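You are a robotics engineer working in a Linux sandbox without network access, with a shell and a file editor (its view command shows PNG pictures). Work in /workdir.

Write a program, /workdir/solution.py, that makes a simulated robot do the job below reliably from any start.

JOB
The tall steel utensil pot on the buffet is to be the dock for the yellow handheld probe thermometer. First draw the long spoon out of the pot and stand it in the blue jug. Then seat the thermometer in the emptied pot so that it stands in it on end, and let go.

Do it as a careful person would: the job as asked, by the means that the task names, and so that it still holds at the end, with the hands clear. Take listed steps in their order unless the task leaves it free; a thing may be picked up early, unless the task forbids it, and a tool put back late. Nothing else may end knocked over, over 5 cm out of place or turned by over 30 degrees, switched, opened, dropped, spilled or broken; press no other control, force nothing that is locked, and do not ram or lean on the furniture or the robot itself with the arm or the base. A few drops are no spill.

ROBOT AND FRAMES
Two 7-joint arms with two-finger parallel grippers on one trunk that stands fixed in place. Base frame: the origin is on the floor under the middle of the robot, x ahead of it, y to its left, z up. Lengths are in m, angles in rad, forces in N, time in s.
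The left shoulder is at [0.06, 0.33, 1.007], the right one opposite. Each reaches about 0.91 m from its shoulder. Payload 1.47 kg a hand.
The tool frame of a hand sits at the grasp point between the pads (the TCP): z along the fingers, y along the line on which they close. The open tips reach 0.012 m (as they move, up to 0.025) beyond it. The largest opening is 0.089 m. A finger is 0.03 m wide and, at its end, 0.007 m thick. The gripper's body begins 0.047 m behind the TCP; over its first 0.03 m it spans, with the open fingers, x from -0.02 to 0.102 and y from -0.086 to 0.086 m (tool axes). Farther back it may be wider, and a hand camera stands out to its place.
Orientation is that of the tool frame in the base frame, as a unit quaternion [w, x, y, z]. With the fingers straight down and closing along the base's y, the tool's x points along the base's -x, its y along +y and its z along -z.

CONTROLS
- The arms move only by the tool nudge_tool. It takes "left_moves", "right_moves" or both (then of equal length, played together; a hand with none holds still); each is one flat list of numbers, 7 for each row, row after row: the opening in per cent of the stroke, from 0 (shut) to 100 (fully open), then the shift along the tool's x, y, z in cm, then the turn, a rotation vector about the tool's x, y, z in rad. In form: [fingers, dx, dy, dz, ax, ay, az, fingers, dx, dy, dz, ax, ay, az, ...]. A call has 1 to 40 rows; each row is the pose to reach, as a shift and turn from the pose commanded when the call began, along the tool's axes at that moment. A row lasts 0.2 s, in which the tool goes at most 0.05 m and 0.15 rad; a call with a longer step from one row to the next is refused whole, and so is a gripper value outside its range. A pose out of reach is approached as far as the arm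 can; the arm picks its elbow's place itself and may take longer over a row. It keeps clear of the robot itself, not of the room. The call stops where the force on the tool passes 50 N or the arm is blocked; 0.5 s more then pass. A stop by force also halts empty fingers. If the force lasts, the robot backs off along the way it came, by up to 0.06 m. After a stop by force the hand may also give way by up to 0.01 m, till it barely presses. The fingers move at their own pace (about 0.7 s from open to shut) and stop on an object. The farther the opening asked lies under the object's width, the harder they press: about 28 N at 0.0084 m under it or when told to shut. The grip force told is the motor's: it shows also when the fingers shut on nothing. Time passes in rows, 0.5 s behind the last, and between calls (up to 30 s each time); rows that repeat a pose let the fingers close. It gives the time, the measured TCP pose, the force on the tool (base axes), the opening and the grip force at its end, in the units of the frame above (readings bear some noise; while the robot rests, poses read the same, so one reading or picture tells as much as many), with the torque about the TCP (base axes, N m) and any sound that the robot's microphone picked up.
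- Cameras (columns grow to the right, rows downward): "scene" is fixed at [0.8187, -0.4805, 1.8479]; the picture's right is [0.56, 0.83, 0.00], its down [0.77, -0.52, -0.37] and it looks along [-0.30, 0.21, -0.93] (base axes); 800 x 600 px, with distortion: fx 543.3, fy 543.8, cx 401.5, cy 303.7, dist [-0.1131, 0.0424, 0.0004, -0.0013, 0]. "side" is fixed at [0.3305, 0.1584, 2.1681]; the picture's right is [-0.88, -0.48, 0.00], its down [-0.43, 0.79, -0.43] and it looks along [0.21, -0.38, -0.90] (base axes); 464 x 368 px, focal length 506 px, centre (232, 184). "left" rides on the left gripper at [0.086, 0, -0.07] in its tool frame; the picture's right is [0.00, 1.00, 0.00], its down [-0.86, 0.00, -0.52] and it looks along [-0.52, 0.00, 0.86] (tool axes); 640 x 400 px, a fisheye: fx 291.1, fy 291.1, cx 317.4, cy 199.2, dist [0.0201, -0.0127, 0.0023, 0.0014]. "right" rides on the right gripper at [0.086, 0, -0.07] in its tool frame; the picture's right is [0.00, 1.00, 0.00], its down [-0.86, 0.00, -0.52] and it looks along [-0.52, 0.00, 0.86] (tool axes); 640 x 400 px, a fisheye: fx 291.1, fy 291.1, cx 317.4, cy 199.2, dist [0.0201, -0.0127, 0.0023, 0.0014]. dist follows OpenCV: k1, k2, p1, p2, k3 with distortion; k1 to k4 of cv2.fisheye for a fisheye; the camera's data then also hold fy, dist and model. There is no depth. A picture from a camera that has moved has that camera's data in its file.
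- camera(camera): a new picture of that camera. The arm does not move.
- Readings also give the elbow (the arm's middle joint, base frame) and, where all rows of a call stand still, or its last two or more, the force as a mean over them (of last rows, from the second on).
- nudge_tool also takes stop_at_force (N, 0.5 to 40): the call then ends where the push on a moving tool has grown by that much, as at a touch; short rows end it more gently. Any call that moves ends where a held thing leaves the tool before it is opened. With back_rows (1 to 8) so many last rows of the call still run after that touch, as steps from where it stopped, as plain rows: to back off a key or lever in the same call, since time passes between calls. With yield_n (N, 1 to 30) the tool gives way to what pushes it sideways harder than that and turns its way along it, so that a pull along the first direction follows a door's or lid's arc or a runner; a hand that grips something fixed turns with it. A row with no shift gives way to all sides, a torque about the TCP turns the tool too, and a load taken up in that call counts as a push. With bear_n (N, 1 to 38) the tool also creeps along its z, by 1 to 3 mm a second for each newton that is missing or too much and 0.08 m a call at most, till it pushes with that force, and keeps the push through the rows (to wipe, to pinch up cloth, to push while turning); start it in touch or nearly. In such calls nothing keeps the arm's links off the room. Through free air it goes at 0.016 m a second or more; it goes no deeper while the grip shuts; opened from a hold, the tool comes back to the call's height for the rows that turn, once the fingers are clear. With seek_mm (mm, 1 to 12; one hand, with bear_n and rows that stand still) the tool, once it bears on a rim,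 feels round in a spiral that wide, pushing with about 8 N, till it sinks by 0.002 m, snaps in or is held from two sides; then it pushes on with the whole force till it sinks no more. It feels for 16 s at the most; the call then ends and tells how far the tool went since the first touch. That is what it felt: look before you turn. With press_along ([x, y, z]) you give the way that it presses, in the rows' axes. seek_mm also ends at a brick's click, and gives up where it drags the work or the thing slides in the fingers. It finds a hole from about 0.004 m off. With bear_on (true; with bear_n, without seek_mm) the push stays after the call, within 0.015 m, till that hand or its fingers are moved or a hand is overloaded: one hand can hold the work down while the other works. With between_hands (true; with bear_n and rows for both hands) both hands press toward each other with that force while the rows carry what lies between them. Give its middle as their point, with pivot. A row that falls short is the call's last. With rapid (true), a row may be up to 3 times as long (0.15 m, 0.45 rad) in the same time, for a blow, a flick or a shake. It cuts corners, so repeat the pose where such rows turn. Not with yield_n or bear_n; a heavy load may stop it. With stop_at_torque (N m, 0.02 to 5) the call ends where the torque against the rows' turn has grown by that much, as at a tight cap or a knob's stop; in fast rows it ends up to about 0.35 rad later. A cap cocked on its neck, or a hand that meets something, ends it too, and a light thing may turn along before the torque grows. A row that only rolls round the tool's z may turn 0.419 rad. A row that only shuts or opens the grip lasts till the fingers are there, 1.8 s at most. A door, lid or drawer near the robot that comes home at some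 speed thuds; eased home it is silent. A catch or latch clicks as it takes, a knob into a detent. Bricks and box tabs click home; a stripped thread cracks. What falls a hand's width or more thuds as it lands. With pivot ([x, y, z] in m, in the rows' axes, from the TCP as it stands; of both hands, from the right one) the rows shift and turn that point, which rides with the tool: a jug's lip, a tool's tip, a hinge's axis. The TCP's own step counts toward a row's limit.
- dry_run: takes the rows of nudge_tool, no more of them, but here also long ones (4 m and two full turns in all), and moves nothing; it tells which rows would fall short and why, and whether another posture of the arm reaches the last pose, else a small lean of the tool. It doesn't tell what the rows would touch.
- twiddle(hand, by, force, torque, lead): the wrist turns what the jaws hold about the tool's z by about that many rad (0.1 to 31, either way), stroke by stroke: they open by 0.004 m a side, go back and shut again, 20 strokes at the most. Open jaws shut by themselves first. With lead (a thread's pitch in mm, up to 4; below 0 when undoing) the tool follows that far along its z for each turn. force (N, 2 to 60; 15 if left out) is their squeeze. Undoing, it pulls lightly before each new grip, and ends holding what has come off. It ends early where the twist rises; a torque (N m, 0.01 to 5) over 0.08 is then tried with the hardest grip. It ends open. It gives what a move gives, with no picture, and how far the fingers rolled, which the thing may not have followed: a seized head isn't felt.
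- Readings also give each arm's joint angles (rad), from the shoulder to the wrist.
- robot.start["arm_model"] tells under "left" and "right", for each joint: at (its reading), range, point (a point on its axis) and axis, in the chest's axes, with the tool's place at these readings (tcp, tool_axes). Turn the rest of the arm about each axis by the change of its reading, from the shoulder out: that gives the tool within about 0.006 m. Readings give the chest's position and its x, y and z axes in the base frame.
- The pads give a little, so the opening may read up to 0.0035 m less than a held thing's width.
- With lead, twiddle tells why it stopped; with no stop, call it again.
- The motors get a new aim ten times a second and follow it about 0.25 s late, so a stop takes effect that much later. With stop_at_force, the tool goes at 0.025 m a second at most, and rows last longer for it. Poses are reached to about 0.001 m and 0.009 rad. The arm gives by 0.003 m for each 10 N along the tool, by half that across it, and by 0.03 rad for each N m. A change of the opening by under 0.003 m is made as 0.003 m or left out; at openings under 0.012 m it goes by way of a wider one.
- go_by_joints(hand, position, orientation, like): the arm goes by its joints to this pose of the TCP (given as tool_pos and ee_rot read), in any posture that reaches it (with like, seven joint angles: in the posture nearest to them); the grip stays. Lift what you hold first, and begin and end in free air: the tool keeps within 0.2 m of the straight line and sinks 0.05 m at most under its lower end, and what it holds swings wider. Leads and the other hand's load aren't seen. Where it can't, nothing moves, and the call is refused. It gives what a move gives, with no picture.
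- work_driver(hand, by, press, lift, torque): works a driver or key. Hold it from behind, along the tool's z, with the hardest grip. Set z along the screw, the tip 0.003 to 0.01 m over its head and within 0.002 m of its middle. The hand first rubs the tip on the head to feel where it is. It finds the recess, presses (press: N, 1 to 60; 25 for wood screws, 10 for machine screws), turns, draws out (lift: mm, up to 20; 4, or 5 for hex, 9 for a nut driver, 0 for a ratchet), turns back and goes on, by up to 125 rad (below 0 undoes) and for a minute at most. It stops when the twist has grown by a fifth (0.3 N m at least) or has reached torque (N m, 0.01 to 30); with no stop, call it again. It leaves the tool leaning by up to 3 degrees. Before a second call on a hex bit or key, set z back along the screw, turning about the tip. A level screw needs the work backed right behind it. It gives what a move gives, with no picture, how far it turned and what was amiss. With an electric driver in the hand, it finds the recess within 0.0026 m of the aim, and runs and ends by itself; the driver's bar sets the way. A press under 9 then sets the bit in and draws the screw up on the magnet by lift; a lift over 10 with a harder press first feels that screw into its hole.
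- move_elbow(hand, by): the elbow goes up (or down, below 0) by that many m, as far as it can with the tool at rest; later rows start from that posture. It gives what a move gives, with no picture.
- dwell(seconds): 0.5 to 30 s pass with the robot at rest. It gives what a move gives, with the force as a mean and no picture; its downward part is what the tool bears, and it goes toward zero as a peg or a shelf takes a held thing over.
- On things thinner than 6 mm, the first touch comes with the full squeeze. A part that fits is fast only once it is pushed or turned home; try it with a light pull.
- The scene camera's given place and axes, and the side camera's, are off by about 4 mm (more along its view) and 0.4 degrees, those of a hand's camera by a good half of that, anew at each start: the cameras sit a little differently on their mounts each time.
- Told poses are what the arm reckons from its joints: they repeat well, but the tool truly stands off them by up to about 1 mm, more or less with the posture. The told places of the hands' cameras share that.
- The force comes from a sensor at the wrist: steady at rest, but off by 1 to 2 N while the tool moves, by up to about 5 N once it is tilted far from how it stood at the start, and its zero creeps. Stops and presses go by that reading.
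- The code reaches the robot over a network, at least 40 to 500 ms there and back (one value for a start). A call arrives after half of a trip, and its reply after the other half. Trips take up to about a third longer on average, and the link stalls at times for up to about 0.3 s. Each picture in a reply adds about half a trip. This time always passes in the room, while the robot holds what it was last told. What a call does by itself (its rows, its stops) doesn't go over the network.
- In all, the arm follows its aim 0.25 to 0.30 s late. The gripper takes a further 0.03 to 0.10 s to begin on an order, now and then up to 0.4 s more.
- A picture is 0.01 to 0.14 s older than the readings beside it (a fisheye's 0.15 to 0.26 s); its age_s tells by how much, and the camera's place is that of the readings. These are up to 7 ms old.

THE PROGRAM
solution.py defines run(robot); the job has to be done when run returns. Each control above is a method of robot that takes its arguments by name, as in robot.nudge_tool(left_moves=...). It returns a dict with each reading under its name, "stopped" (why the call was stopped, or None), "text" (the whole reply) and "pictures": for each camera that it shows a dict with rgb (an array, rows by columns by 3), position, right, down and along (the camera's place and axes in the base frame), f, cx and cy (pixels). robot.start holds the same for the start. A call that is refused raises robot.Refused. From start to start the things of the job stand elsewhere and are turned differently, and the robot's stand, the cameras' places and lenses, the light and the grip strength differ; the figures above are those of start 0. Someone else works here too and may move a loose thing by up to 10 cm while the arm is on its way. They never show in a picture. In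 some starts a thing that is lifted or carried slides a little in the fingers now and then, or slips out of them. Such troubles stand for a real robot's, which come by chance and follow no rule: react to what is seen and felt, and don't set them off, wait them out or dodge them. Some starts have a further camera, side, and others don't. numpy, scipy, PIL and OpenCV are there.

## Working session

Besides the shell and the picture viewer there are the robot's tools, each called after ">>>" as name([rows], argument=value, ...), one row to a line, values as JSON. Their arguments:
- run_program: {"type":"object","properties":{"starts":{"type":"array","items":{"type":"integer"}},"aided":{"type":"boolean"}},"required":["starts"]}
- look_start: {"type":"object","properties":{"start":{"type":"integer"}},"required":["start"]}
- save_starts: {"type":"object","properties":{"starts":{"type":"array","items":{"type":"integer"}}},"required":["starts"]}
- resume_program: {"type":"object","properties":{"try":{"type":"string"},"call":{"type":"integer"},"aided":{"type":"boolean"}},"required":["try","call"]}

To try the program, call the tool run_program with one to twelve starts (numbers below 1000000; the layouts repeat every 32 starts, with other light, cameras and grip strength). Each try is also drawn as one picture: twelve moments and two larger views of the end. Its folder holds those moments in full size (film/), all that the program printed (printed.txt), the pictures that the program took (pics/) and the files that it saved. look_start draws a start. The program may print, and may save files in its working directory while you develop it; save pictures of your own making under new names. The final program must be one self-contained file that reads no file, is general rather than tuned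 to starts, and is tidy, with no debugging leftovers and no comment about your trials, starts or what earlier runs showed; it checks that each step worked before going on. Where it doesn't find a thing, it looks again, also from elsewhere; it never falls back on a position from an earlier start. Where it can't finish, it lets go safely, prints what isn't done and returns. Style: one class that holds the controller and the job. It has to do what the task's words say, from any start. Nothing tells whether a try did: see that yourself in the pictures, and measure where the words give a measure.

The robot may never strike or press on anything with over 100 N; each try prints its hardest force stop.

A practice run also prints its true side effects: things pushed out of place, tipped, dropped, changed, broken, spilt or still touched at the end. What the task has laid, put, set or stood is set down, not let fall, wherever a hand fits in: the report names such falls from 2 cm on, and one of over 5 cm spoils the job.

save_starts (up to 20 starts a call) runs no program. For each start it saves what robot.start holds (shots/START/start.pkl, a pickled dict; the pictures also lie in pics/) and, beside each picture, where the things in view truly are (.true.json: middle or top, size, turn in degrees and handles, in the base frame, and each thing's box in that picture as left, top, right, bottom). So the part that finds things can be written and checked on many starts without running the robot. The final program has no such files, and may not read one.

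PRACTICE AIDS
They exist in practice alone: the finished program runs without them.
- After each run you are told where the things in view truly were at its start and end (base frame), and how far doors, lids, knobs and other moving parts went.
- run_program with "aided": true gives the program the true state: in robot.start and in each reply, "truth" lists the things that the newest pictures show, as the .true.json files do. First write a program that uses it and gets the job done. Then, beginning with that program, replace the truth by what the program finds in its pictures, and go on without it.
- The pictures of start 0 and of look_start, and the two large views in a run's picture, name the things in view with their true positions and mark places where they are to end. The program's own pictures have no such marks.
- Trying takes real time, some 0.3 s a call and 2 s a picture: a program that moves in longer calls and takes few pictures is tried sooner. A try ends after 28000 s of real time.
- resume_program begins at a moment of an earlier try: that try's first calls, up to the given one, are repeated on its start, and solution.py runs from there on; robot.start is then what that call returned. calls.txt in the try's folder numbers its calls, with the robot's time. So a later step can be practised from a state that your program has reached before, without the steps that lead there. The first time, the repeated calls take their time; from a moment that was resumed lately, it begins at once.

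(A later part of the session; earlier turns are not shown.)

```bash
cd /workdir && cat dev/main.py
```

```text
"""Stand the long spoon in the blue jug, then dock the probe thermometer in the utensil pot.

The right arm does the work and the left one is moved aside. Lengths are in m and angles in rad,
in the base frame. A pose is a pair of the TCP and the tool's axes (the columns of a matrix).
"""
import cv2
import numpy as np
from scipy.spatial import cKDTree
from scipy.spatial.transform import Rotation

DEG = np.pi / 180
UP = np.array([0.0, 0.0, 1.0])

# The buffet and the sizes of the things on it.
TOP = 0.900
BUFFET = (0.15, 1.00, -0.85, 0.35)
VESSEL_FLOOR = TOP + 0.004
RIM_Z = {"pot": TOP + 0.160, "jug": TOP + 0.150}
RIM_RADIUS = {"pot": 0.0500, "jug": 0.0475}
SPOON_LENGTH = 0.235
THERMOMETER_LENGTH = 0.220
BODY_LENGTH, BODY_WIDTH, BODY_DEPTH = 0.100, 0.032, 0.018
TO_TIP = THERMOMETER_LENGTH - BODY_LENGTH / 2  # From the middle of the body.
CLEAR_Z = TOP + 0.265  # Above everything, a standing spoon included.

# The right arm. The hand's bulk is a set of balls in the tool frame: x, y, z and radius.
SHOULDER = np.array([0.06, -0.33, 1.007])
FLANGE, WRIST_OFFSET, WRIST_REACH = 0.247, 0.076, 0.630
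STROKE, FINGERTIP = 0.089, 0.024
HAND = np.array([[0, -0.05, -0.045, 0.025], [0, 0.05, -0.045, 0.025], [0, 0, -0.09, 0.054],
                 [0, 0, -0.15, 0.045], [-0.045, 0, -0.1, 0.025], [0.06, 0, -0.09, 0.02],
                 [0.093, 0, -0.088, 0.02]])
STRADDLE = 0.056  # The opening with which the fingers go down around the thermometer.
OPEN_TIPS = np.array([[x, side * STRADDLE / 2, FINGERTIP] for x in (-0.012, 0, 0.012) for side in (-1, 1)])

# Bearings from the shoulder in which the hand's camera searches the buffet.
LOOKOUTS = np.array([10, -20, 35, -45]) * DEG
TRIES = 12


# Geometry

def unit(vector):
    return vector / np.linalg.norm(vector, axis=-1, keepdims=True)


def wrap(angle):
    return (angle + np.pi) % (2 * np.pi) - np.pi


def heading(angle):
    """The level unit vector with this bearing."""
    return np.stack([np.cos(angle), np.sin(angle), np.zeros_like(angle)], -1)


def bearing(vector):
    return np.arctan2(vector[1], vector[0])


def apart(a, b):
    """The level distance between points."""
    return np.linalg.norm((a - b)[..., :2], axis=-1)


def at_height(point, z):
    return np.array([point[0], point[1], z])


def turn(rotation_vector):
    return Rotation.from_rotvec(rotation_vector).as_matrix()


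def frame(azimuth, pitch):
    """Tool axes that close level, the fingers raised from straight down toward the azimuth."""
    x = heading(azimuth) * np.cos(pitch) + UP * np.sin(pitch)
    z = heading(azimuth) * np.sin(pitch) - UP * np.cos(pitch)
    return np.column_stack([x, np.cross(z, x), z])


def overreach(point, axes):
    """How far a pose puts the wrist beyond the arm's reach."""
    fingers = axes[:, 2]
    flange = point - FLANGE * fingers - SHOULDER
    wrist = flange - WRIST_OFFSET * unit(flange - (flange @ fingers) * fingers)
    return max(0.0, np.linalg.norm(wrist) - WRIST_REACH)


def within_reach(point, axes):
    """The pose, drawn level toward the shoulder as far as the arm needs."""
    while overreach(point, axes) and apart(point, SHOULDER) > 0.25:
        point = point - 0.005 * heading(bearing(point - SHOULDER))
    return point, axes


def around(point, half):
    return point[0] - half, point[0] + half, point[1] - half, point[1] + half


def level(area, z, step):
    """A level grid of points: rows along the base's x, columns along its y."""
    x, y = np.mgrid[area[0]:area[1]:step, area[2]:area[3]:step]
    return np.stack([x, y, np.full_like(x, z)], -1)


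def placed(points, origins, yaws):
    """Copies of a set of points, turned about the vertical and shifted to each origin."""
    yaws = np.asarray(yaws)[..., None]
    return (origins[..., None, :] + points[:, :1] * heading(yaws)
            + points[:, 1:2] * heading(yaws + np.pi / 2) + points[:, 2:] * UP)


# Pictures

def project(pic, points):
    """Pixels of points; what the lens cannot see lands far outside the picture."""
    axes = np.array([pic["right"], pic["down"], pic["along"]], float)
    x, y, z = np.moveaxis((points - pic["position"]) @ axes.T, -1, 0)
    k = pic.get("dist", np.zeros(5))
    r = np.hypot(x, y) + 1e-12
    angle = np.arctan2(r, z)
    if pic.get("model") == "fisheye":
        gain = angle * np.polyval([k[3], k[2], k[1], k[0], 1], angle ** 2) / r
        u, v = x * gain, y * gain
    else:
        x, y = x / np.maximum(z, 1e-3), y / np.maximum(z, 1e-3)
        s = x * x + y * y
        gain = np.polyval([k[4], k[1], k[0], 1], s)
        u = x * gain + 2 * k[2] * x * y + k[3] * (s + 2 * x * x)
        v = y * gain + 2 * k[3] * x * y + k[2] * (s + 2 * y * y)
    pixels = np.stack([u * pic["f"] + pic["cx"], v * pic.get("fy", pic["f"]) + pic["cy"]], -1)
    return np.where(angle[..., None] < 60 * DEG, pixels, -1000.0)


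def sample(pic, image, points):
    """Values of an image made from this picture, at a two-dimensional array of points."""
    pixels = project(pic, points).astype(np.float32)
    return cv2.remap(np.asarray(image, np.float32), pixels, None, cv2.INTER_LINEAR)


def smooth(pic):
    return cv2.GaussianBlur(np.asarray(pic["rgb"], np.float32) / 255, (0, 0), 0.75)


def morph(mask, operation, size):
    kernel = cv2.getStructuringElement(cv2.MORPH_ELLIPSE, (size, size))
    return cv2.morphologyEx(mask.astype(np.uint8), operation, kernel)


def shows(pic, colour, points):
    """Whether the picture shows the buffet's "wood", "yellow" or "blue" at each of the points."""
    h, s, v = cv2.split(cv2.cvtColor(smooth(pic), cv2.COLOR_RGB2HSV))
    if colour == "blue":
        return sample(pic, (h > 195) & (h < 250) & (s > 0.3) & (v > 0.05), points) > 0.5
    warm = (h > 26) & (h < 40) & (s > 0.6) & (v > 0.3)
    h = h - (np.median(h[warm]) if warm.any() else 32)  # The wood's hue gives the colour cast.
    low, high = (-5.5, 8) if colour == "wood" else (8, 35)
    return sample(pic, (h > low) & (h < high) & (s > 0.42) & (v > 0.1), points) > 0.5


def rod_evidence(pic, rods, radius):
    """How much each point of each straight row of points stands out from both its sides, from 0 to 1."""
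    tone = np.sqrt(smooth(pic))
    tone += 0.5 * (tone - tone.mean(-1, keepdims=True))
    sight = rods - pic["position"]
    pixel = np.linalg.norm(sight, axis=-1, keepdims=True) / pic["f"]
    across = unit(np.cross(rods[:, -1:] - rods[:, :1], sight[:, :1])) * (radius + 2 * pixel)
    left, middle, right = (sample(pic, tone, rods + k * across) for k in (-1, 0, 1))
    ridge = np.linalg.norm(2 * middle - left - right, axis=-1) - np.linalg.norm(left - right, axis=-1)
    ridge = np.maximum(ridge, 0)
    return ridge / (ridge + 0.14)


# Finding the things

def find_rims(pic, vessel, area):
    """Likely centres of a vessel's rim as (score from 0 to 1, point), the best first."""
    step, radius = 0.002, RIM_RADIUS[vessel]
    grid = level(area, RIM_Z[vessel], step)
    plan = sample(pic, smooth(pic), grid)
    seen = morph(sample(pic, np.ones(pic["rgb"].shape[:2]), grid) > 0.99, cv2.MORPH_ERODE, 5)
    gx, gy = (cv2.Sobel(np.sqrt(plan), -1, k, 1 - k) / 8 for k in (0, 1))
    xx, yy, xy = (gx * gx).sum(-1), (gy * gy).sum(-1), (gx * gy).sum(-1)
    edges = seen * (xx - yy + 2j * xy) / (xx + yy + 0.015 ** 2)  # Their phase is twice their direction.
    dx, dy = np.mgrid[-30:31, -30:31] * step
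    r, radial = np.hypot(dx, dy), np.exp(2j * np.arctan2(dy, dx))
    ring = np.exp(-0.5 * ((r - radius) / step) ** 2)
    ring, disc = ring / ring.sum(), (r < radius - 0.004) / np.sum(r < radius - 0.004)

    def mean(field, kernel):
        return cv2.filter2D(np.float32(field), -1, np.float32(kernel), borderType=cv2.BORDER_CONSTANT)

    score = sum(mean(part(edges ** n), part(ring * radial ** n)) / 2
                for n in (1, 2) for part in (np.real, np.imag))
    blue = shows(pic, "blue", grid)
    if vessel == "jug":
        score *= np.clip(mean(blue, disc) / 0.35, 0, 1)
    else:
        steel = (plan.max(-1) < 0.42) & ~blue & ~shows(pic, "wood", grid)
        docked = morph(shows(pic, "yellow", grid), cv2.MORPH_CLOSE, 15)
        score *= np.clip((mean(steel, disc) + np.minimum(mean(docked, disc), 0.3) - 0.55) / 0.25, 0, 1)
    found = []
    for i, j in np.argwhere((score == cv2.dilate(score, np.ones((31, 31)))) & (score > 0.2)):
        peak = np.s_[max(i - 2, 0):i + 3, max(j - 2, 0):j + 3]
        share = np.maximum(score[peak] - 0.85 * score[i, j], 0)
        found.append((score[i, j], np.tensordot(share / share.sum(), grid[peak], 2)))
    return sorted(found, key=lambda rim: -rim[0])


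def stances(vessel, centre):
    """The ways in which a long thing may lean in a vessel: its feet and its axes."""
    feet = level(around(np.zeros(2), 0.0401), 0, 0.008).reshape(-1, 3)
    feet = feet[(np.linalg.norm(feet, axis=1) < 0.041) & (abs(feet[:, 1]) < 0.025)]
    angles = np.arange(0, 360, 2) * DEG
    rests = placed(np.array([[RIM_RADIUS[vessel] - 0.0075, 0, 0]]), centre, angles)
    feet = placed(feet, at_height(centre, VESSEL_FLOOR), angles)
    return feet.reshape(-1, 3), unit(rests - feet).reshape(-1, 3)


def find_standing_spoon(pics, vessel, centre, least_score):
    """The foot and axis of the spoon in a vessel, or None."""
    feet, axes = stances(vessel, centre)
    rods = np.linspace(feet + 0.06 * axes, feet + (SPOON_LENGTH - 0.003) * axes, 40, axis=1)
    evidence = []
    for pic in pics:
        eye = pic["position"]
        crossing = eye + (rods - eye) * (centre[2] - eye[2]) / (rods[..., 2:] - eye[2])
        off_rim = abs(apart(crossing, centre) - RIM_RADIUS[vessel] + 0.001) > 0.005
        length = apart(project(pic, rods[:, :1]), project(pic, rods[:, -1:]))
        trust = off_rim * np.minimum(length / 40, 1)  # The rim looks like a rod; so does any speck, end on.
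        evidence += [trust * rod_evidence(pic, rods, radius) for radius in (0.002, 0.005)]
    evidence = np.mean(evidence, 0)
    score = np.sqrt(evidence.mean(1) * evidence[:, -8:].mean(1))
    best = score.argmax()
    return (feet[best], axes[best]) if score[best] > least_score else None


def thermometer_stands(pics, centre):
    """Whether all pictures show the thermometer's yellow end at one place above the pot's rim."""
    feet, axes = stances("pot", centre)
    end = np.array([feet + (THERMOMETER_LENGTH - short) * axes for short in (0.015, 0.02, 0.025)])
    return np.all([shows(pic, "yellow", end) for pic in pics], (0, 1)).any()


def yellow_bodies(pic, area):
    """Yields each yellow patch of the thermometer body's size as two opposite lies, with its fullness.

    A lie is the point of the buffet under the body's middle, and the bearing of the probe.
    """
    step = 0.001
    grid = level(area, TOP + 0.011, step)
    yellow = morph(morph(shows(pic, "yellow", grid), cv2.MORPH_OPEN, 3), cv2.MORPH_CLOSE, 13)
    for contour in cv2.findContours(yellow, cv2.RETR_EXTERNAL, cv2.CHAIN_APPROX_SIMPLE)[0]:
        (x, y), (length, width), yaw = cv2.minAreaRect(np.float32(contour[:, 0, ::-1] * step))
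        if length < width:
            length, width, yaw = width, length, yaw + 90
        if abs(length - BODY_LENGTH) < 0.02 and 0.013 < width < 0.052:
            fullness = cv2.contourArea(contour) * step ** 2 / (length * width)
            for way in (yaw * DEG, yaw * DEG + np.pi):
                yield (np.array([area[0] + x, area[2] + y, TOP]), way), fullness


def find_lying_thermometer(pic, area):
    """The lie of the yellow body that has a probe, or None."""
    best, lie = 0.18, None
    for (middle, way), fullness in yellow_bodies(pic, area):
        fan = way + np.linspace(-5, 5, 31) * DEG
        probes = np.vstack([placed(np.linspace([0.06, aside, 0.01], [0.16, aside, 0.01], 40), middle, fan)
                            for aside in (-0.004, 0, 0.004)])
        score = fullness ** 2 * rod_evidence(pic, probes, 0.002).mean(1).max()
        if score > best:
            best, lie = score, (middle, way)
    return lie


def still_lies(pic, lie):
    """Whether the yellow of the thermometer's body fills its expected outline and keeps to it."""
    local = level(around(np.zeros(2), 0.08), 0.014, 0.002).reshape(-1, 3)
    yellow = shows(pic, "yellow", placed(local, *lie)[None])[0]
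    outside = np.maximum(abs(local[:, 0]) - BODY_LENGTH / 2, abs(local[:, 1]) - BODY_WIDTH / 2)
    inside = yellow[outside < 0]
    return inside.mean() > 0.15 and yellow[(outside > 0.008) & (outside < 0.025)].sum() < 0.2 * inside.sum()


def map_clutter(pics, lie, known):
    """What surrounds the thermometer: search trees of "tall" and of "all" things, and the "edge".

    A place is free if any picture shows bare wood through it. `known` are points of tall things.
    """
    grid = level(BUFFET, TOP, 0.004)
    along = np.clip((grid - lie[0]) @ heading(lie[1]), -0.045, TO_TIP)
    own = apart(grid, lie[0] + along[..., None] * heading(lie[1])) < np.where(along < 0.06, 0.022, 0.007)

    def views(colour, height):
        return np.sum([shows(pic, colour, grid + height * UP) for pic in pics], 0)

    patches = cv2.connectedComponents(np.uint8(own | (views("wood", 0) > 0)), connectivity=4)[1]
    bare = patches == patches[own][0]
    edge = np.median(grid[bare.argmax(0), 0, 0][abs(grid[0, :, 1] - lie[0][1]) < 0.2])
    on_top = grid[..., 0] > edge + 0.01
    tall = morph(on_top & ~bare & (views("wood", 0.04) == 0), cv2.MORPH_OPEN, 3) > 0
    for height in (0.06, 0.09, 0.12):  # The jug's handle overhangs bare wood.
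        tall |= on_top & (views("blue", height) >= len(pics) - 1)
    return {"tall": cKDTree(np.vstack([grid[tall], known])[:, :2]),
            "all": cKDTree(grid[on_top & ~bare][:, :2]), "edge": edge}


# Grips on the lying thermometer, as poses in the frame of its lie (x toward the probe)

def lying_grip(from_end, height, azimuth, pitch):
    axes = frame(azimuth, pitch)
    return np.array([from_end - BODY_LENGTH / 2, 0, height]) - FINGERTIP * axes[:, 2], axes


END_GRIP = lying_grip(0.033, 0.0075, np.pi, -20 * DEG)
EDGEWISE_GRIP = lying_grip(0.060, 0.016, np.pi, -20 * DEG)  # Keeps the pads off the button.
SHIFTING_GRIPS = [lying_grip(from_end, 0.008, azimuth, pitch * DEG)
                  for from_end in (0.062, 0.085) for pitch in (0, -20, 20) for azimuth in (np.pi, 0.0)]


def grip_pose(grip, lie, above=0.0):
    spin = turn(lie[1] * UP)
    return lie[0] + spin @ grip[0] + above * UP, spin @ grip[1]


def cramp(grip, middles, yaws, clutter):
    """How much room a grip lacks among the things and within the arm's reach, for each lie."""
    point, axes = grip
    balls = placed(point + HAND[:, :3] @ axes.T, middles, yaws)[..., :2]
    tips = placed(point + OPEN_TIPS @ axes.T, middles, yaws)[..., :2]
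    flange = apart(placed(np.array([point - FLANGE * axes[:, 2]]), middles, yaws), SHOULDER)
    lacks = [HAND[:, 3] + 0.018 - clutter["tall"].query(balls)[0], 0.01 - clutter["all"].query(tips)[0],
             abs(flange - np.clip(flange, 0.175, 0.6))]
    return np.concatenate(lacks, -1).max(-1)
< truncated lines 335-469 >
...   flat = self.state["right_grasp_force"] > 8
        grip = END_GRIP if flat else EDGEWISE_GRIP
        if not flat:
            self.set_opening(0.05)
            self.close_in(*grip_pose(grip, lie))
        tip = lie[0] + TO_TIP * heading(lie[1])
        across, height = (BODY_WIDTH, BODY_DEPTH) if flat else (BODY_DEPTH, BODY_WIDTH)
        self.grasp(tip + height / 2 * UP, -heading(lie[1]), across - 0.005, across + 0.005)
        self.bring_clear(grip, lie, clutter)
        self.rise()
        return flat

    def shift_thermometer(self, lie, clutter):
        """Lays the thermometer down again where the hand has room at its end. Returns its new lie."""
        grip = min(SHIFTING_GRIPS, key=lambda grip: cramp(grip, *lie, clutter))
        lie = self.straddle(grip, lie)
        self.grasp(lie[0], UP, BODY_DEPTH - 0.005, BODY_WIDTH + 0.005)
        lie = self.bring_clear(grip, lie, clutter)
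        self.touch_down(*grip_pose(grip, lie, -0.008))
        self.release()
        return lie

    def bring_clear(self, grip, lie, clutter):
        """Lifts the gripped thermometer a little and brings it over open wood. Returns the lie below it."""
        goal = roomier_lie(grip, lie, clutter)
        self.follow([grip_pose(grip, lie, 0.025), grip_pose(grip, goal, 0.025)], step=0.012)
        return goal

    def straddle(self, grip, lie):
        """Lowers the open fingers around the thermometer, watching it on the way. Returns its lie."""
        point, axes = grip_pose(grip, lie)
        self.rise()
        self.swing(*within_reach(at_height(point, CLEAR_Z + 0.07), axes))
        self.opening = STRADDLE
        self.move(point + 0.14 * UP, axes)
        seen = next((body for body, _ in yellow_bodies(self.look(), around(lie[0], 0.1))
                     if apart(body[0], lie[0]) < 0.015 and abs(wrap(body[1] - lie[1])) < 10 * DEG), None)
        if not seen:
            raise RuntimeError("the thermometer is no longer where it was seen")
        self.close_in(*grip_pose(grip, seen, 0.04))
        if not still_lies(self.look(), seen):
            raise RuntimeError("the thermometer is no longer where it was seen")
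        self.close_in(*grip_pose(grip, seen))
        return seen

    def stand_in(self, vessel, rest, lean):
        """Stands the held thing in a vessel, passing the rim's level `rest` beyond the middle.

        It is let go when it already leans at the far rim, as a fall onto the rim makes its foot skid.
        """
        lean = max(lean, self.load[1] - 66 * DEG)  # More lean keeps the wrist higher.
        for _ in range(3):
            centre, azimuth = self.locate(vessel)
            ahead = heading(azimuth)
            foot = centre + rest * ahead - (centre[2] - VESSEL_FLOOR) * (UP + np.tan(lean) * ahead)
            high = within_reach(*self.holding(at_height(centre - 0.06 * ahead, CLEAR_Z), azimuth))
            over = self.holding(centre + 0.035 * UP, azimuth)
            self.follow([high, over], step=0.025)
            entry = [self.holding(centre - 0.03 * UP, azimuth),
                     self.holding(foot + 0.03 * UP - 0.012 * ahead, azimuth, lean)]
            if not self.follow(entry, step=0.01, guard=4) and self.over_vessel():
                self.move(*self.holding(foot + 0.018 * UP, azimuth, lean), step=0.004)
                self.touch_down(*self.holding(foot - 0.025 * UP, azimuth, lean))
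                self.release()
                return
            self.move(*over, step=0.02)
        raise RuntimeError(f"the way into the {vessel} was not found")

    def holding(self, foot, azimuth, lean=0.0):
        """The pose that puts the held thing's foot here, with its top leaning toward the azimuth."""
        axes = frame(azimuth, self.load[1] - lean)
        return foot - axes @ self.load[0], axes

    def grasp(self, foot, axis, thinnest, thickest):
        """Shuts the fingers on a thing and notes how it sits in them."""
        opening = self.opening
        self.set_opening(0.0)
        if not thinnest < self.state["right_finger_gap"] < thickest:
            self.set_opening(max(opening, 0.045))
            raise RuntimeError("the fingers missed their grip")
        point, axes = self.source = self.pose()
        self.load = axes.T @ (foot - point), np.arctan2(axes[:, 0] @ axis, -axes[:, 2] @ axis)

    def release(self):
        self.load = None
        self.set_opening(min(self.state["right_finger_gap"] + 0.028, STROKE))
        point, axes = self.pose()
        self.move(point - 0.07 * axes[:, 2], axes, step=0.015)

    # Looking

    def look(self, camera="right"):
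        if camera == "right":
            self.command("dwell", seconds=0.5)  # The picture lags, so the hand has to be at rest.
        return self.robot.camera(camera=camera)["pictures"][camera]

    def search(self):
        """Yields the pictures of all cameras, with the hand at one lookout after another."""
        for lookout in LOOKOUTS:
            self.go_to_lookout(lookout)
            yield [self.look(camera) for camera in ["right"] + self.fixed_cameras]

    def go_to_lookout(self, lookout):
        self.travel(at_height(SHOULDER + 0.40 * heading(lookout), 1.30), lookout, 35 * DEG)

    def guesses(self, vessel):
        """Yields places where a vessel may stand, starting with where it was seen last."""
        if vessel in self.vessels:
            yield self.vessels[vessel]
        for pics in self.search():
            rims = [rim for pic in pics for rim in find_rims(pic, vessel, BUFFET) if rim[0] > 0.3]
            support = [sum(score ** 2 for score, other in rims if apart(other, centre) < 0.03)
                       for _, centre in rims]
            if rims:
                yield rims[np.argmax(support)][1]

    def locate(self, vessel):
        """Measures a vessel's rim from nearby. Returns its centre and the azimuth to work from."""
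        for guess in self.guesses(vessel):
            azimuth = self.facing(guess)
            self.travel(at_height(guess - 0.16 * heading(azimuth), 1.27), azimuth, 38 * DEG)
            rims = find_rims(self.look(), vessel, around(guess, 0.17))
            if rims and rims[0][0] > 0.43:
                if vessel not in self.vessels or apart(self.vessels[vessel], rims[0][1]) > 0.007:
                    self.vessels[vessel] = rims[0][1]  # Otherwise the finer measure from above holds.
                return self.vessels[vessel], self.facing(self.vessels[vessel])
        raise RuntimeError(f"the {vessel} was not found")

    def facing(self, centre):
        """The azimuth that leaves the arm at ease at a vessel and clear of the spoon in the jug."""
        straight = bearing(centre - SHOULDER)
        azimuths = straight + np.arange(-20, 91, 2) * DEG
        wrists = centre - 0.28 * heading(azimuths)
        stretch = apart(wrists, SHOULDER)
        cost = abs(azimuths - straight - 15 * DEG) + 60 * abs(stretch - np.clip(stretch, 0.27, 0.555))
        if self.spoon_top is not None:
            arm = np.vstack([np.linspace(SHOULDER, wrists, 20), np.linspace(wrists, (wrists + centre) / 2, 8)])
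            cost += 15 * np.maximum(0.14 - apart(arm, self.spoon_top).min(0), 0)
        return azimuths[cost.argmin()]

    def inspect(self, vessel):
        """Pictures down into a vessel from three places."""
        centre, azimuth = self.locate(vessel)
        pics, centres = [], []
        for roll in np.array([-13, 0, 13]) * DEG:
            swivel = turn(roll * heading(azimuth))
            eye = at_height(centre - 0.05 * heading(azimuth), CLEAR_Z + 0.03)
            self.move(*within_reach(centre + swivel @ (eye - centre), swivel @ frame(azimuth, 38 * DEG)))
            pics.append(self.look())
            rims = find_rims(pics[-1], vessel, around(centre, 0.08))
            if not rims or rims[0][0] < 0.33 or apart(rims[0][1], centre) > 0.012:
                raise RuntimeError(f"the {vessel} is no longer where it was seen")
            centres.append(rims[0][1])
        self.vessels[vessel] = np.mean(centres, 0)
        return pics

    def spoon_in_jug(self):
        """Whether the spoon is seen standing in the jug. Notes its top, to keep the arm off it."""
        spoon = find_standing_spoon(self.inspect("jug"), "jug", self.vessels["jug"], least_score=0.31)
        if spoon:
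            self.spoon_top = spoon[0] + SPOON_LENGTH * spoon[1]
        return bool(spoon)

    def over_vessel(self):
        """Whether the view between the knuckles falls into a vessel rather than on the bare buffet."""
        point, axes = self.pose()
        window = level((-0.003, 0.003, -0.003, 0.003), -0.028, 0.001) @ axes.T + point
        return shows(self.look(), "wood", window).mean() < 0.7

    def survey_thermometer(self):
        """The lie of the thermometer and maps of the clutter around it, or None if it is not seen."""
        for pics in self.search():
            for guess in filter(None, (find_lying_thermometer(pic, BUFFET) for pic in pics)):
                azimuth = bearing(guess[0] - SHOULDER)
                over = SHOULDER + max(apart(guess[0], SHOULDER) - 0.03, 0.30) * heading(azimuth)
                views = []
                for aside in (0.12, -0.12, 0.0):
                    eye = at_height(over + aside * heading(azimuth + np.pi / 2), CLEAR_Z + 0.07)
                    self.travel(eye, azimuth, 22 * DEG)
                    views.append(self.look())
                lie = find_lying_thermometer(views[-1], around(guess[0], 0.2))
                if lie:
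                    pot_wall = self.vessels["pot"] + 0.055 * heading(np.arange(0, 360, 15) * DEG)
                    return lie, map_clutter(views, lie, np.vstack([pot_wall, self.spoon_top]))
        return None

    # Moving

    def pose(self, hand="right"):
        w, x, y, z = self.state[hand + "_ee_rot"]
        return np.array(self.state[hand + "_tool_pos"]), Rotation.from_quat([x, y, z, w]).as_matrix()

    def command(self, control, **arguments):
        """Calls a control, keeps its readings and checks that a held thing is still held."""
        self.state = getattr(self.robot, control)(**arguments)
        stopped = self.state["stopped"] or ""
        if self.load and ("left the tool" in stopped or self.state["right_finger_gap"] < 0.001):
            self.load = None
            raise RuntimeError("the held thing slipped out of the fingers")
        return stopped

    def set_opening(self, opening):
        self.opening = opening
        self.command("nudge_tool", right_moves=[100 * opening / STROKE, 0, 0, 0, 0, 0, 0] * 2)

    def follow(self, poses, step=0.04, guard=None, hand="right"):
        """Moves through the poses by `step` a row. Tells whether a touch of `guard` N stopped it."""
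        path = [self.pose(hand)]
        for point, axes in poses:
            start, start_axes = path[-1]
            swivel = Rotation.from_matrix(axes @ start_axes.T).as_rotvec()
            count = int(max(np.linalg.norm(point - start), 0.3 * np.linalg.norm(swivel)) / step) + 1
            path += [(start + k * (point - start), turn(k * swivel) @ start_axes)
                     for k in np.arange(1, count + 1) / count]
        options = {"stop_at_force": guard} if guard else {}
        for first in range(1, len(path), 40):
            start, start_axes = self.pose(hand)
            rows = [[100 * self.opening / STROKE, *(100 * (point - start) @ start_axes),
                     *Rotation.from_matrix(start_axes.T @ axes).as_rotvec()]
                    for point, axes in path[first:first + 40]]
            stopped = self.command("nudge_tool", **{hand + "_moves": np.ravel(rows).tolist()}, **options)
            if guard and "force" in stopped:
                return True
            if stopped:
                raise RuntimeError(stopped)
        return False

    def move(self, point, axes, step=0.04, guard=None):
        return self.follow([(point, axes)], step, guard)

    def close_in(self, point, axes):
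        """Moves gently to a pose among the things and checks that it got there."""
        self.move(point, axes, step=0.01, guard=4)
        if np.linalg.norm(self.pose()[0] - point) > 0.008:
            raise RuntimeError("the hand did not get to its grip")

    def touch_down(self, point, axes):
        """Lowers the held thing until it meets its support twice at the same height."""
        height = np.inf
        for _ in range(TRIES):
            if not self.move(point, axes, step=0.002, guard=2):
                break
            if height - self.pose()[0][2] < 0.002:
                return
            height = self.pose()[0][2]
        raise RuntimeError("the held thing met no support")

    def rise(self):
        """Lifts the hand, and what it holds, above the things on the buffet."""
        point, axes = self.pose()
        lowest = point[2] + ((axes @ self.load[0])[2] if self.load else -0.05)
        if lowest < CLEAR_Z - 0.005:
            self.follow([within_reach(point + k * (CLEAR_Z - lowest) * UP, axes) for k in (0.3, 0.6, 1.0)],
                        step=0.02 if self.load else 0.04)

    def travel(self, point, azimuth, pitch):
        """Goes to a pose high over the buffet; a held thing sets the height."""
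        self.rise()
        if self.load:
            self.carry(point, azimuth, pitch)
            return
        if self.opening < STROKE:
            self.set_opening(STROKE)
        self.swing(*within_reach(point, frame(azimuth, pitch)))

    def swing(self, point, axes):
        """Takes the empty hand through free air to a pose, in a posture with the elbow up."""
        arm = bearing(point - FLANGE * axes[:, 2] - SHOULDER)
        roll = np.clip(wrap(arm - bearing(axes[:, 1]) - np.pi / 2), -2.7, 2.7)
        orientation = np.roll(Rotation.from_matrix(axes).as_quat(), 1)
        stopped = self.command("go_by_joints", hand="right", position=point.tolist(),
                               orientation=orientation.tolist(),
                               like=[float(arm), -0.3, 0.0, 1.6, 0.0, 1.3, float(roll)])
        if stopped:
            raise RuntimeError(stopped)

    def carry(self, point, azimuth, pitch):
        """Carries the held thing with its foot above everything, turning the way the wrist can."""
        start, axes = self.pose()
        unwound = bearing(start - SHOULDER) - self.state["right_joint angles"][6]
        start_azimuth = unwound + wrap(bearing(axes[:, 1]) + np.pi / 2 - unwound)
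        straight = bearing(point - SHOULDER)
        poses = []
        for x, y, *angles in np.linspace([*start[:2], start_azimuth, np.arcsin(axes[2, 0])],
                                         [*point[:2], straight + wrap(azimuth - straight), pitch], 9)[1:]:
            axes = frame(*angles)
            poses.append(within_reach(np.array([x, y, CLEAR_Z - (axes @ self.load[0])[2]]), axes))
        self.follow(poses, step=0.03)
        if self.state["right_elbow"][2] < 1.2:
            self.command("move_elbow", hand="right", by=0.15)


def run(robot):
    Job(robot).run()
```

```bash
cd /workdir && cat dev/wrap.py dev/build.sh dev/brief.sh; ls; ls runs 2>/dev/null | tail -30
```

```text
# ---- development logging (not part of the final program) ----
import time as _time
np.set_printoptions(precision=4, suppress=True, linewidth=220)
def _log(*a):
    with open('log.txt', 'a') as f: print(*a, file=f)
class _Proxy:
    def __init__(s, r): s.r = r; s.start = r.start; s.Refused = r.Refused; s.n = 0
    def __getattr__(s, name):
        def call(**k):
            s.n += 1
            try: l = getattr(s.r, name)(**k)
            except s.r.Refused as e:
                _log(s.n, 'REFUSED', name, e); raise
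            if name == 'camera':
                t = l.get('truth') or []
                if isinstance(t, dict): t = t['things']
                _log(s.n, '   camera', k['camera'], [(x['name'], x.get('centre', x.get('top')), x.get('yaw'), x.get('tilt')) for x in t if x['name'] in ('long spoon', 'probe thermometer')])
            elif name == 'dwell' and k['seconds'] > 1:
                w,x,y,z=l['right_ee_rot']; a=Rotation.from_quat([x,y,z,w]).as_matrix(); _log(s.n, 'push', round(float(-heading(bearing(a[:,1])+np.pi/2) @ l['right_mean force']),2))
            elif name != 'dwell':
                _log(s.n, '  ', name[:5], k.get('stop_at_force', ''), 't', l['time_s'], l['right_tool_pos'], 'q', np.round(l['right_joint angles'], 2).tolist(), 'F', l['right_ft_force'], 'gap', l['right_finger_gap'], l['right_grasp_force'], 'elb', l['right_elbow'][2], ('STOP ' + l['stopped']) if l['stopped'] else '', [('SOUND', v) for kk, v in l.items() if 'sound' in kk or 'heard' in kk] or '')
            return l
        return call
def _trace(owner, name, show=lambda r: r):
    f = owner[name] if isinstance(owner, dict) else getattr(owner, name)
    def g(*a, **k):
        if not isinstance(owner, dict): _log('>', name, [x for x in a if isinstance(x, str)])
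        try: r = f(*a, **k)
        except RuntimeError as e:
            if name in ('move_spoon', 'dock_thermometer', 'clear_arms', 'recover'): _log('TROUBLE', name, e); print('trouble:', name, e)
            raise
        if isinstance(owner, dict) or r is not None: _log('<', name, [x for x in a if isinstance(x, str)], show(r))
        return r
    if isinstance(owner, dict): owner[name] = g
    else: setattr(owner, name, g)
_trace(globals(), 'find_rims', lambda r: [(round(float(s), 2), p[:2]) for s, p in r[:2]])
for _n in ('find_standing_spoon', 'thermometer_stands', 'find_lying_thermometer', 'still_lies', 'roomier_lie'): _trace(globals(), _n)
for _n in ('move_spoon', 'dock_thermometer', 'clear_arms', 'recover', 'draw_spoon', 'take_thermometer', 'shift_thermometer', 'stand_in', 'over_vessel', 'locate', 'touch_down', 'release'): _trace(Job, _n)
_trace(Job, 'survey_thermometer', lambda r: (r[0], 'room', cramp(END_GRIP, *r[0], r[1]), r[1]['edge']))
NEG = True
_ms = Job.move_spoon
def _move_spoon(self):
    if NEG and not self.vessels:
        _log('EMPTY'); find_standing_spoon(self.inspect("jug"), "jug", self.vessels["jug"], 0.3); self.vessels.clear()
    _ms(self)
    if NEG:
        keep = dict(self.vessels); _log('EMPTY'); find_standing_spoon(self.inspect("pot"), "pot", self.vessels["pot"], 0.3); self.vessels = keep
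Job.move_spoon = _move_spoon
def run(robot):
    Job(_Proxy(robot)).run()
cd /workdir/dev
sed 's/^    best = score.argmax()$/    best = score.argmax(); _log("spoon score", score[best], "next", score[apart(ends, ends[best]) > 0.025].max(), "grip", feet[best] + 0.203 * axes[best])/' main.py | cat - wrap.py > ../solution.py
# usage: brief.sh NNN
for d in /workdir/runs/$1_start*; do echo "== $(basename $d)"; grep -h "spoon score\|TROUBLE\|REFUSED\|> shift_\|False\|SOUND\|blocked\|nudge 4.*STOP" $d/log.txt | sed 's/array//g; s/np.float64//g; s/ q \[[^]]*\]//; s/\([0-9]\.[0-9][0-9][0-9]\)[0-9]*/\1/g; s/  */ /g; s/grip .*//' | cut -c1-120; awk '/> meet_rim/{printf "\npush:"} / push /{printf " %s",$3} END{print ""}' $d/log.txt | grep .; grep "camera right" $d/log.txt | tail -1 | cut -c1-200; done
a.png
dev
pics
runs
shots
solution.py
start0
010_start7
011_start7
012_start10
012_start13
012_start16
012_start2
012_start3
012_start4
012_start5
012_start6
013_start3
014_start3
015_start3
016_start5
017_start11
017_start12
017_start14
017_start15
017_start35
017_start38
017_start48
018_start11
019_start18
019_start19
019_start32
019_start43
019_start44
019_start46
019_start49
019_start70
```

```bash
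cd /workdir && sed -n 325,480p dev/main.py; grep -n "spoon score" solution.py
```

```text
def cramp(grip, middles, yaws, clutter):
    """How much room a grip lacks among the things and within the arm's reach, for each lie."""
    point, axes = grip
    balls = placed(point + HAND[:, :3] @ axes.T, middles, yaws)[..., :2]
    tips = placed(point + OPEN_TIPS @ axes.T, middles, yaws)[..., :2]
    flange = apart(placed(np.array([point - FLANGE * axes[:, 2]]), middles, yaws), SHOULDER)
    lacks = [HAND[:, 3] + 0.018 - clutter["tall"].query(balls)[0], 0.01 - clutter["all"].query(tips)[0],
             abs(flange - np.clip(flange, 0.175, 0.6))]
    return np.concatenate(lacks, -1).max(-1)


def roomier_lie(grip, lie, clutter):
    """The nearest lie this grip can bring the thermometer to that is clear of the edge and all things."""
    dx, dy, turns = np.mgrid[-0.14:0.141:0.02, -0.14:0.141:0.02, -1.5:1.51:0.25].reshape(3, -1)
    shifts = np.column_stack([dx, dy, 0 * dx])
    middles = np.linspace(lie[0] + shifts / 5, lie[0] + shifts, 5)
    yaws = np.linspace(lie[1] + turns / 5, lie[1] + turns, 5)
    spine = np.linspace([-0.045, 0, 0], [TO_TIP, 0, 0], 11)
    body = spine[:, 0] < BODY_LENGTH / 2
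    swept = placed(spine, middles, yaws)[..., :2]
    lacks = [cramp(END_GRIP, middles[-1], yaws[-1], clutter),
             cramp(grip, middles, yaws, clutter).max(0),
             (np.where(body, 0.04, 0.032) - clutter["tall"].query(swept)[0]).max((0, 2)),
             (np.where(body, 0.04, 0.012) - clutter["all"].query(swept[-1])[0]).max(1) / 2,
             (clutter["edge"] + 0.06 - swept[-1][:, body, 0].min(1)) / 4]
    best = np.argmin(20 * np.maximum(lacks, 0).sum(0) + np.hypot(dx, dy) + 0.06 * abs(turns))
    return middles[-1, best], yaws[-1, best]


class Job:
    """The controller and the job. A step that goes wrong raises RuntimeError and is tried again."""

    def __init__(self, robot):
        self.robot = robot
        self.state = robot.start
        self.fixed_cameras = [name for name in ("scene", "side") if name in robot.start["pictures"]]
        self.opening = STROKE
        self.load = None  # The held thing: its foot in the tool frame, the pitch at which it hangs plumb.
        self.source = None  # The pose in which the held thing was taken.
        self.vessels = {}
        self.spoon_top = None

    # The job

    def run(self):
        steps = [(self.clear_arms, "moving the arms into place"),
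                 (self.move_spoon, "standing the spoon in the jug"),
                 (self.dock_thermometer, "seating the thermometer in the pot")]
        for number, (step, _) in enumerate(steps):
            trouble = self.persist(step)
            if trouble:
                print(f"Not done: {', '.join(what for _, what in steps[number:])} ({trouble}).")
                break
        self.persist(lambda: self.go_to_lookout(LOOKOUTS[0]))

    def persist(self, step):
        """Tries a step until it works. Returns what went wrong last if it never did."""
        for _ in range(TRIES):
            try:
                step()
                return None
            except (RuntimeError, self.robot.Refused) as error:
                trouble = str(error)
            try:
                self.recover()
            except (RuntimeError, self.robot.Refused) as error:
                trouble = str(error)
        return trouble

    def recover(self):
        """Sets a held thing back where it was taken and brings the hand up into free air."""
        if self.load:
            point, axes = self.source
            self.rise()
            self.carry(point, bearing(axes[:, 1]) + np.pi / 2, np.arcsin(axes[2, 0]))
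            self.move(*within_reach(point + 0.18 * UP, axes))
            self.touch_down(point - 0.02 * UP, axes)
            self.release()
        self.set_opening(max(self.opening, 0.04))
        self.rise()

    def clear_arms(self):
        point, axes = self.pose("left")
        self.follow([(np.array([0.30, max(point[1], 0.22), 1.30]), axes)], hand="left")
        self.move(at_height(SHOULDER + [0.28, 0.03, 0], 1.28), self.pose()[1])

    def move_spoon(self):
        if self.source and self.spoon_in_jug():  # An earlier attempt may have got it there.
            return
        spoon = find_standing_spoon(self.inspect("pot"), "pot", self.vessels["pot"], least_score=0.24)
        if not spoon:
            raise RuntimeError("the spoon was not found")
        self.draw_spoon(*spoon)
        self.stand_in("jug", rest=0.039, lean=9 * DEG)
        if not self.spoon_in_jug():
            raise RuntimeError("the spoon is not to be seen in the jug")

    def dock_thermometer(self):
        survey = self.survey_thermometer()
        if survey:
            lie, clutter = survey
            if cramp(END_GRIP, *lie, clutter) > 0:
                lie = self.shift_thermometer(lie, clutter)
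            flat = self.take_thermometer(lie, clutter)
            self.stand_in("pot", rest=0.0355 if flat else 0.031, lean=4 * DEG)
        if not thermometer_stands(self.inspect("pot"), self.vessels["pot"]):
            raise RuntimeError("the thermometer is not to be seen in the pot")

    # Handling

    def draw_spoon(self, foot, axis):
        """Takes the spoon by the top of its flat handle and lifts it out of the pot."""
        pot = self.vessels["pot"]
        handle = foot + (SPOON_LENGTH - 0.032) * axis
        straight = bearing(pot - SHOULDER)
        options = []
        for azimuth in straight + np.arange(-15, 36, 5) * DEG:
            for pitch in np.arange(40, 71, 5) * DEG:
                z = frame(azimuth, pitch)[:, 2]
                y = unit(np.cross(z, axis))
                pose = handle - 0.008 * z, np.column_stack([np.cross(y, z), y, z])
                askew = abs(wrap(2 * (azimuth - bearing(handle - pot)))) / 2
                cost = (askew + 0.4 * abs(azimuth - straight) + abs(np.arccos(-z @ axis) - 60 * DEG)
                        + 3 * max(0, pitch - 60 * DEG) + 100 * overreach(*pose))
                options.append((cost, azimuth, pose))
        _, azimuth, (point, axes) = min(options, key=lambda option: option[0])

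        near = point - 0.08 * axes[:, 2]
        self.swing(*within_reach(at_height(near, CLEAR_Z + 0.04), axes))
        self.move(near, axes)
        rims = find_rims(self.look(), "pot", around(pot, 0.08))
        if not rims or apart(rims[0][1], pot) > 0.01:
            raise RuntimeError("the pot is no longer where it was seen")
        self.set_opening(0.045)
        self.close_in(point, axes)
        self.grasp(foot, axis, thinnest=0.0012, thickest=0.013)
        self.move(point + 0.015 * UP, axes, step=0.008)
        self.move(*self.holding(pot + 0.025 * UP - 0.01 * heading(azimuth), azimuth), step=0.02)

    def take_thermometer(self, lie, clutter):
        """Takes the thermometer so that its probe can hang down. Tells whether it lay flat."""
        lie = self.straddle(END_GRIP, lie)
        self.set_opening(BODY_WIDTH - 0.004)
        flat = self.state["right_grasp_force"] > 8
        grip = END_GRIP if flat else EDGEWISE_GRIP
        if not flat:
            self.set_opening(0.05)
            self.close_in(*grip_pose(grip, lie))
        tip = lie[0] + TO_TIP * heading(lie[1])
        across, height = (BODY_WIDTH, BODY_DEPTH) if flat else (BODY_DEPTH, BODY_WIDTH)
        self.grasp(tip + height / 2 * UP, -heading(lie[1]), across - 0.005, across + 0.005)
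        self.bring_clear(grip, lie, clutter)
        self.rise()
        return flat

    def shift_thermometer(self, lie, clutter):
233:    best = score.argmax(); _log("spoon score", score[best], "next", score[apart(ends, ends[best]) > 0.025].max(), "grip", feet[best] + 0.203 * axes[best])
```

```bash
cd /workdir && sed -i 's/apart(ends, ends\[best\])/apart(rods[:, -1], rods[best, -1])/' dev/build.sh && sh dev/build.sh && grep -n "spoon score" solution.py && python -c "import ast;ast.parse(open('solution.py').read())"
```

```text
233:    best = score.argmax(); _log("spoon score", score[best], "next", score[apart(rods[:, -1], rods[best, -1]) > 0.025].max(), "grip", feet[best] + 0.203 * axes[best])
```

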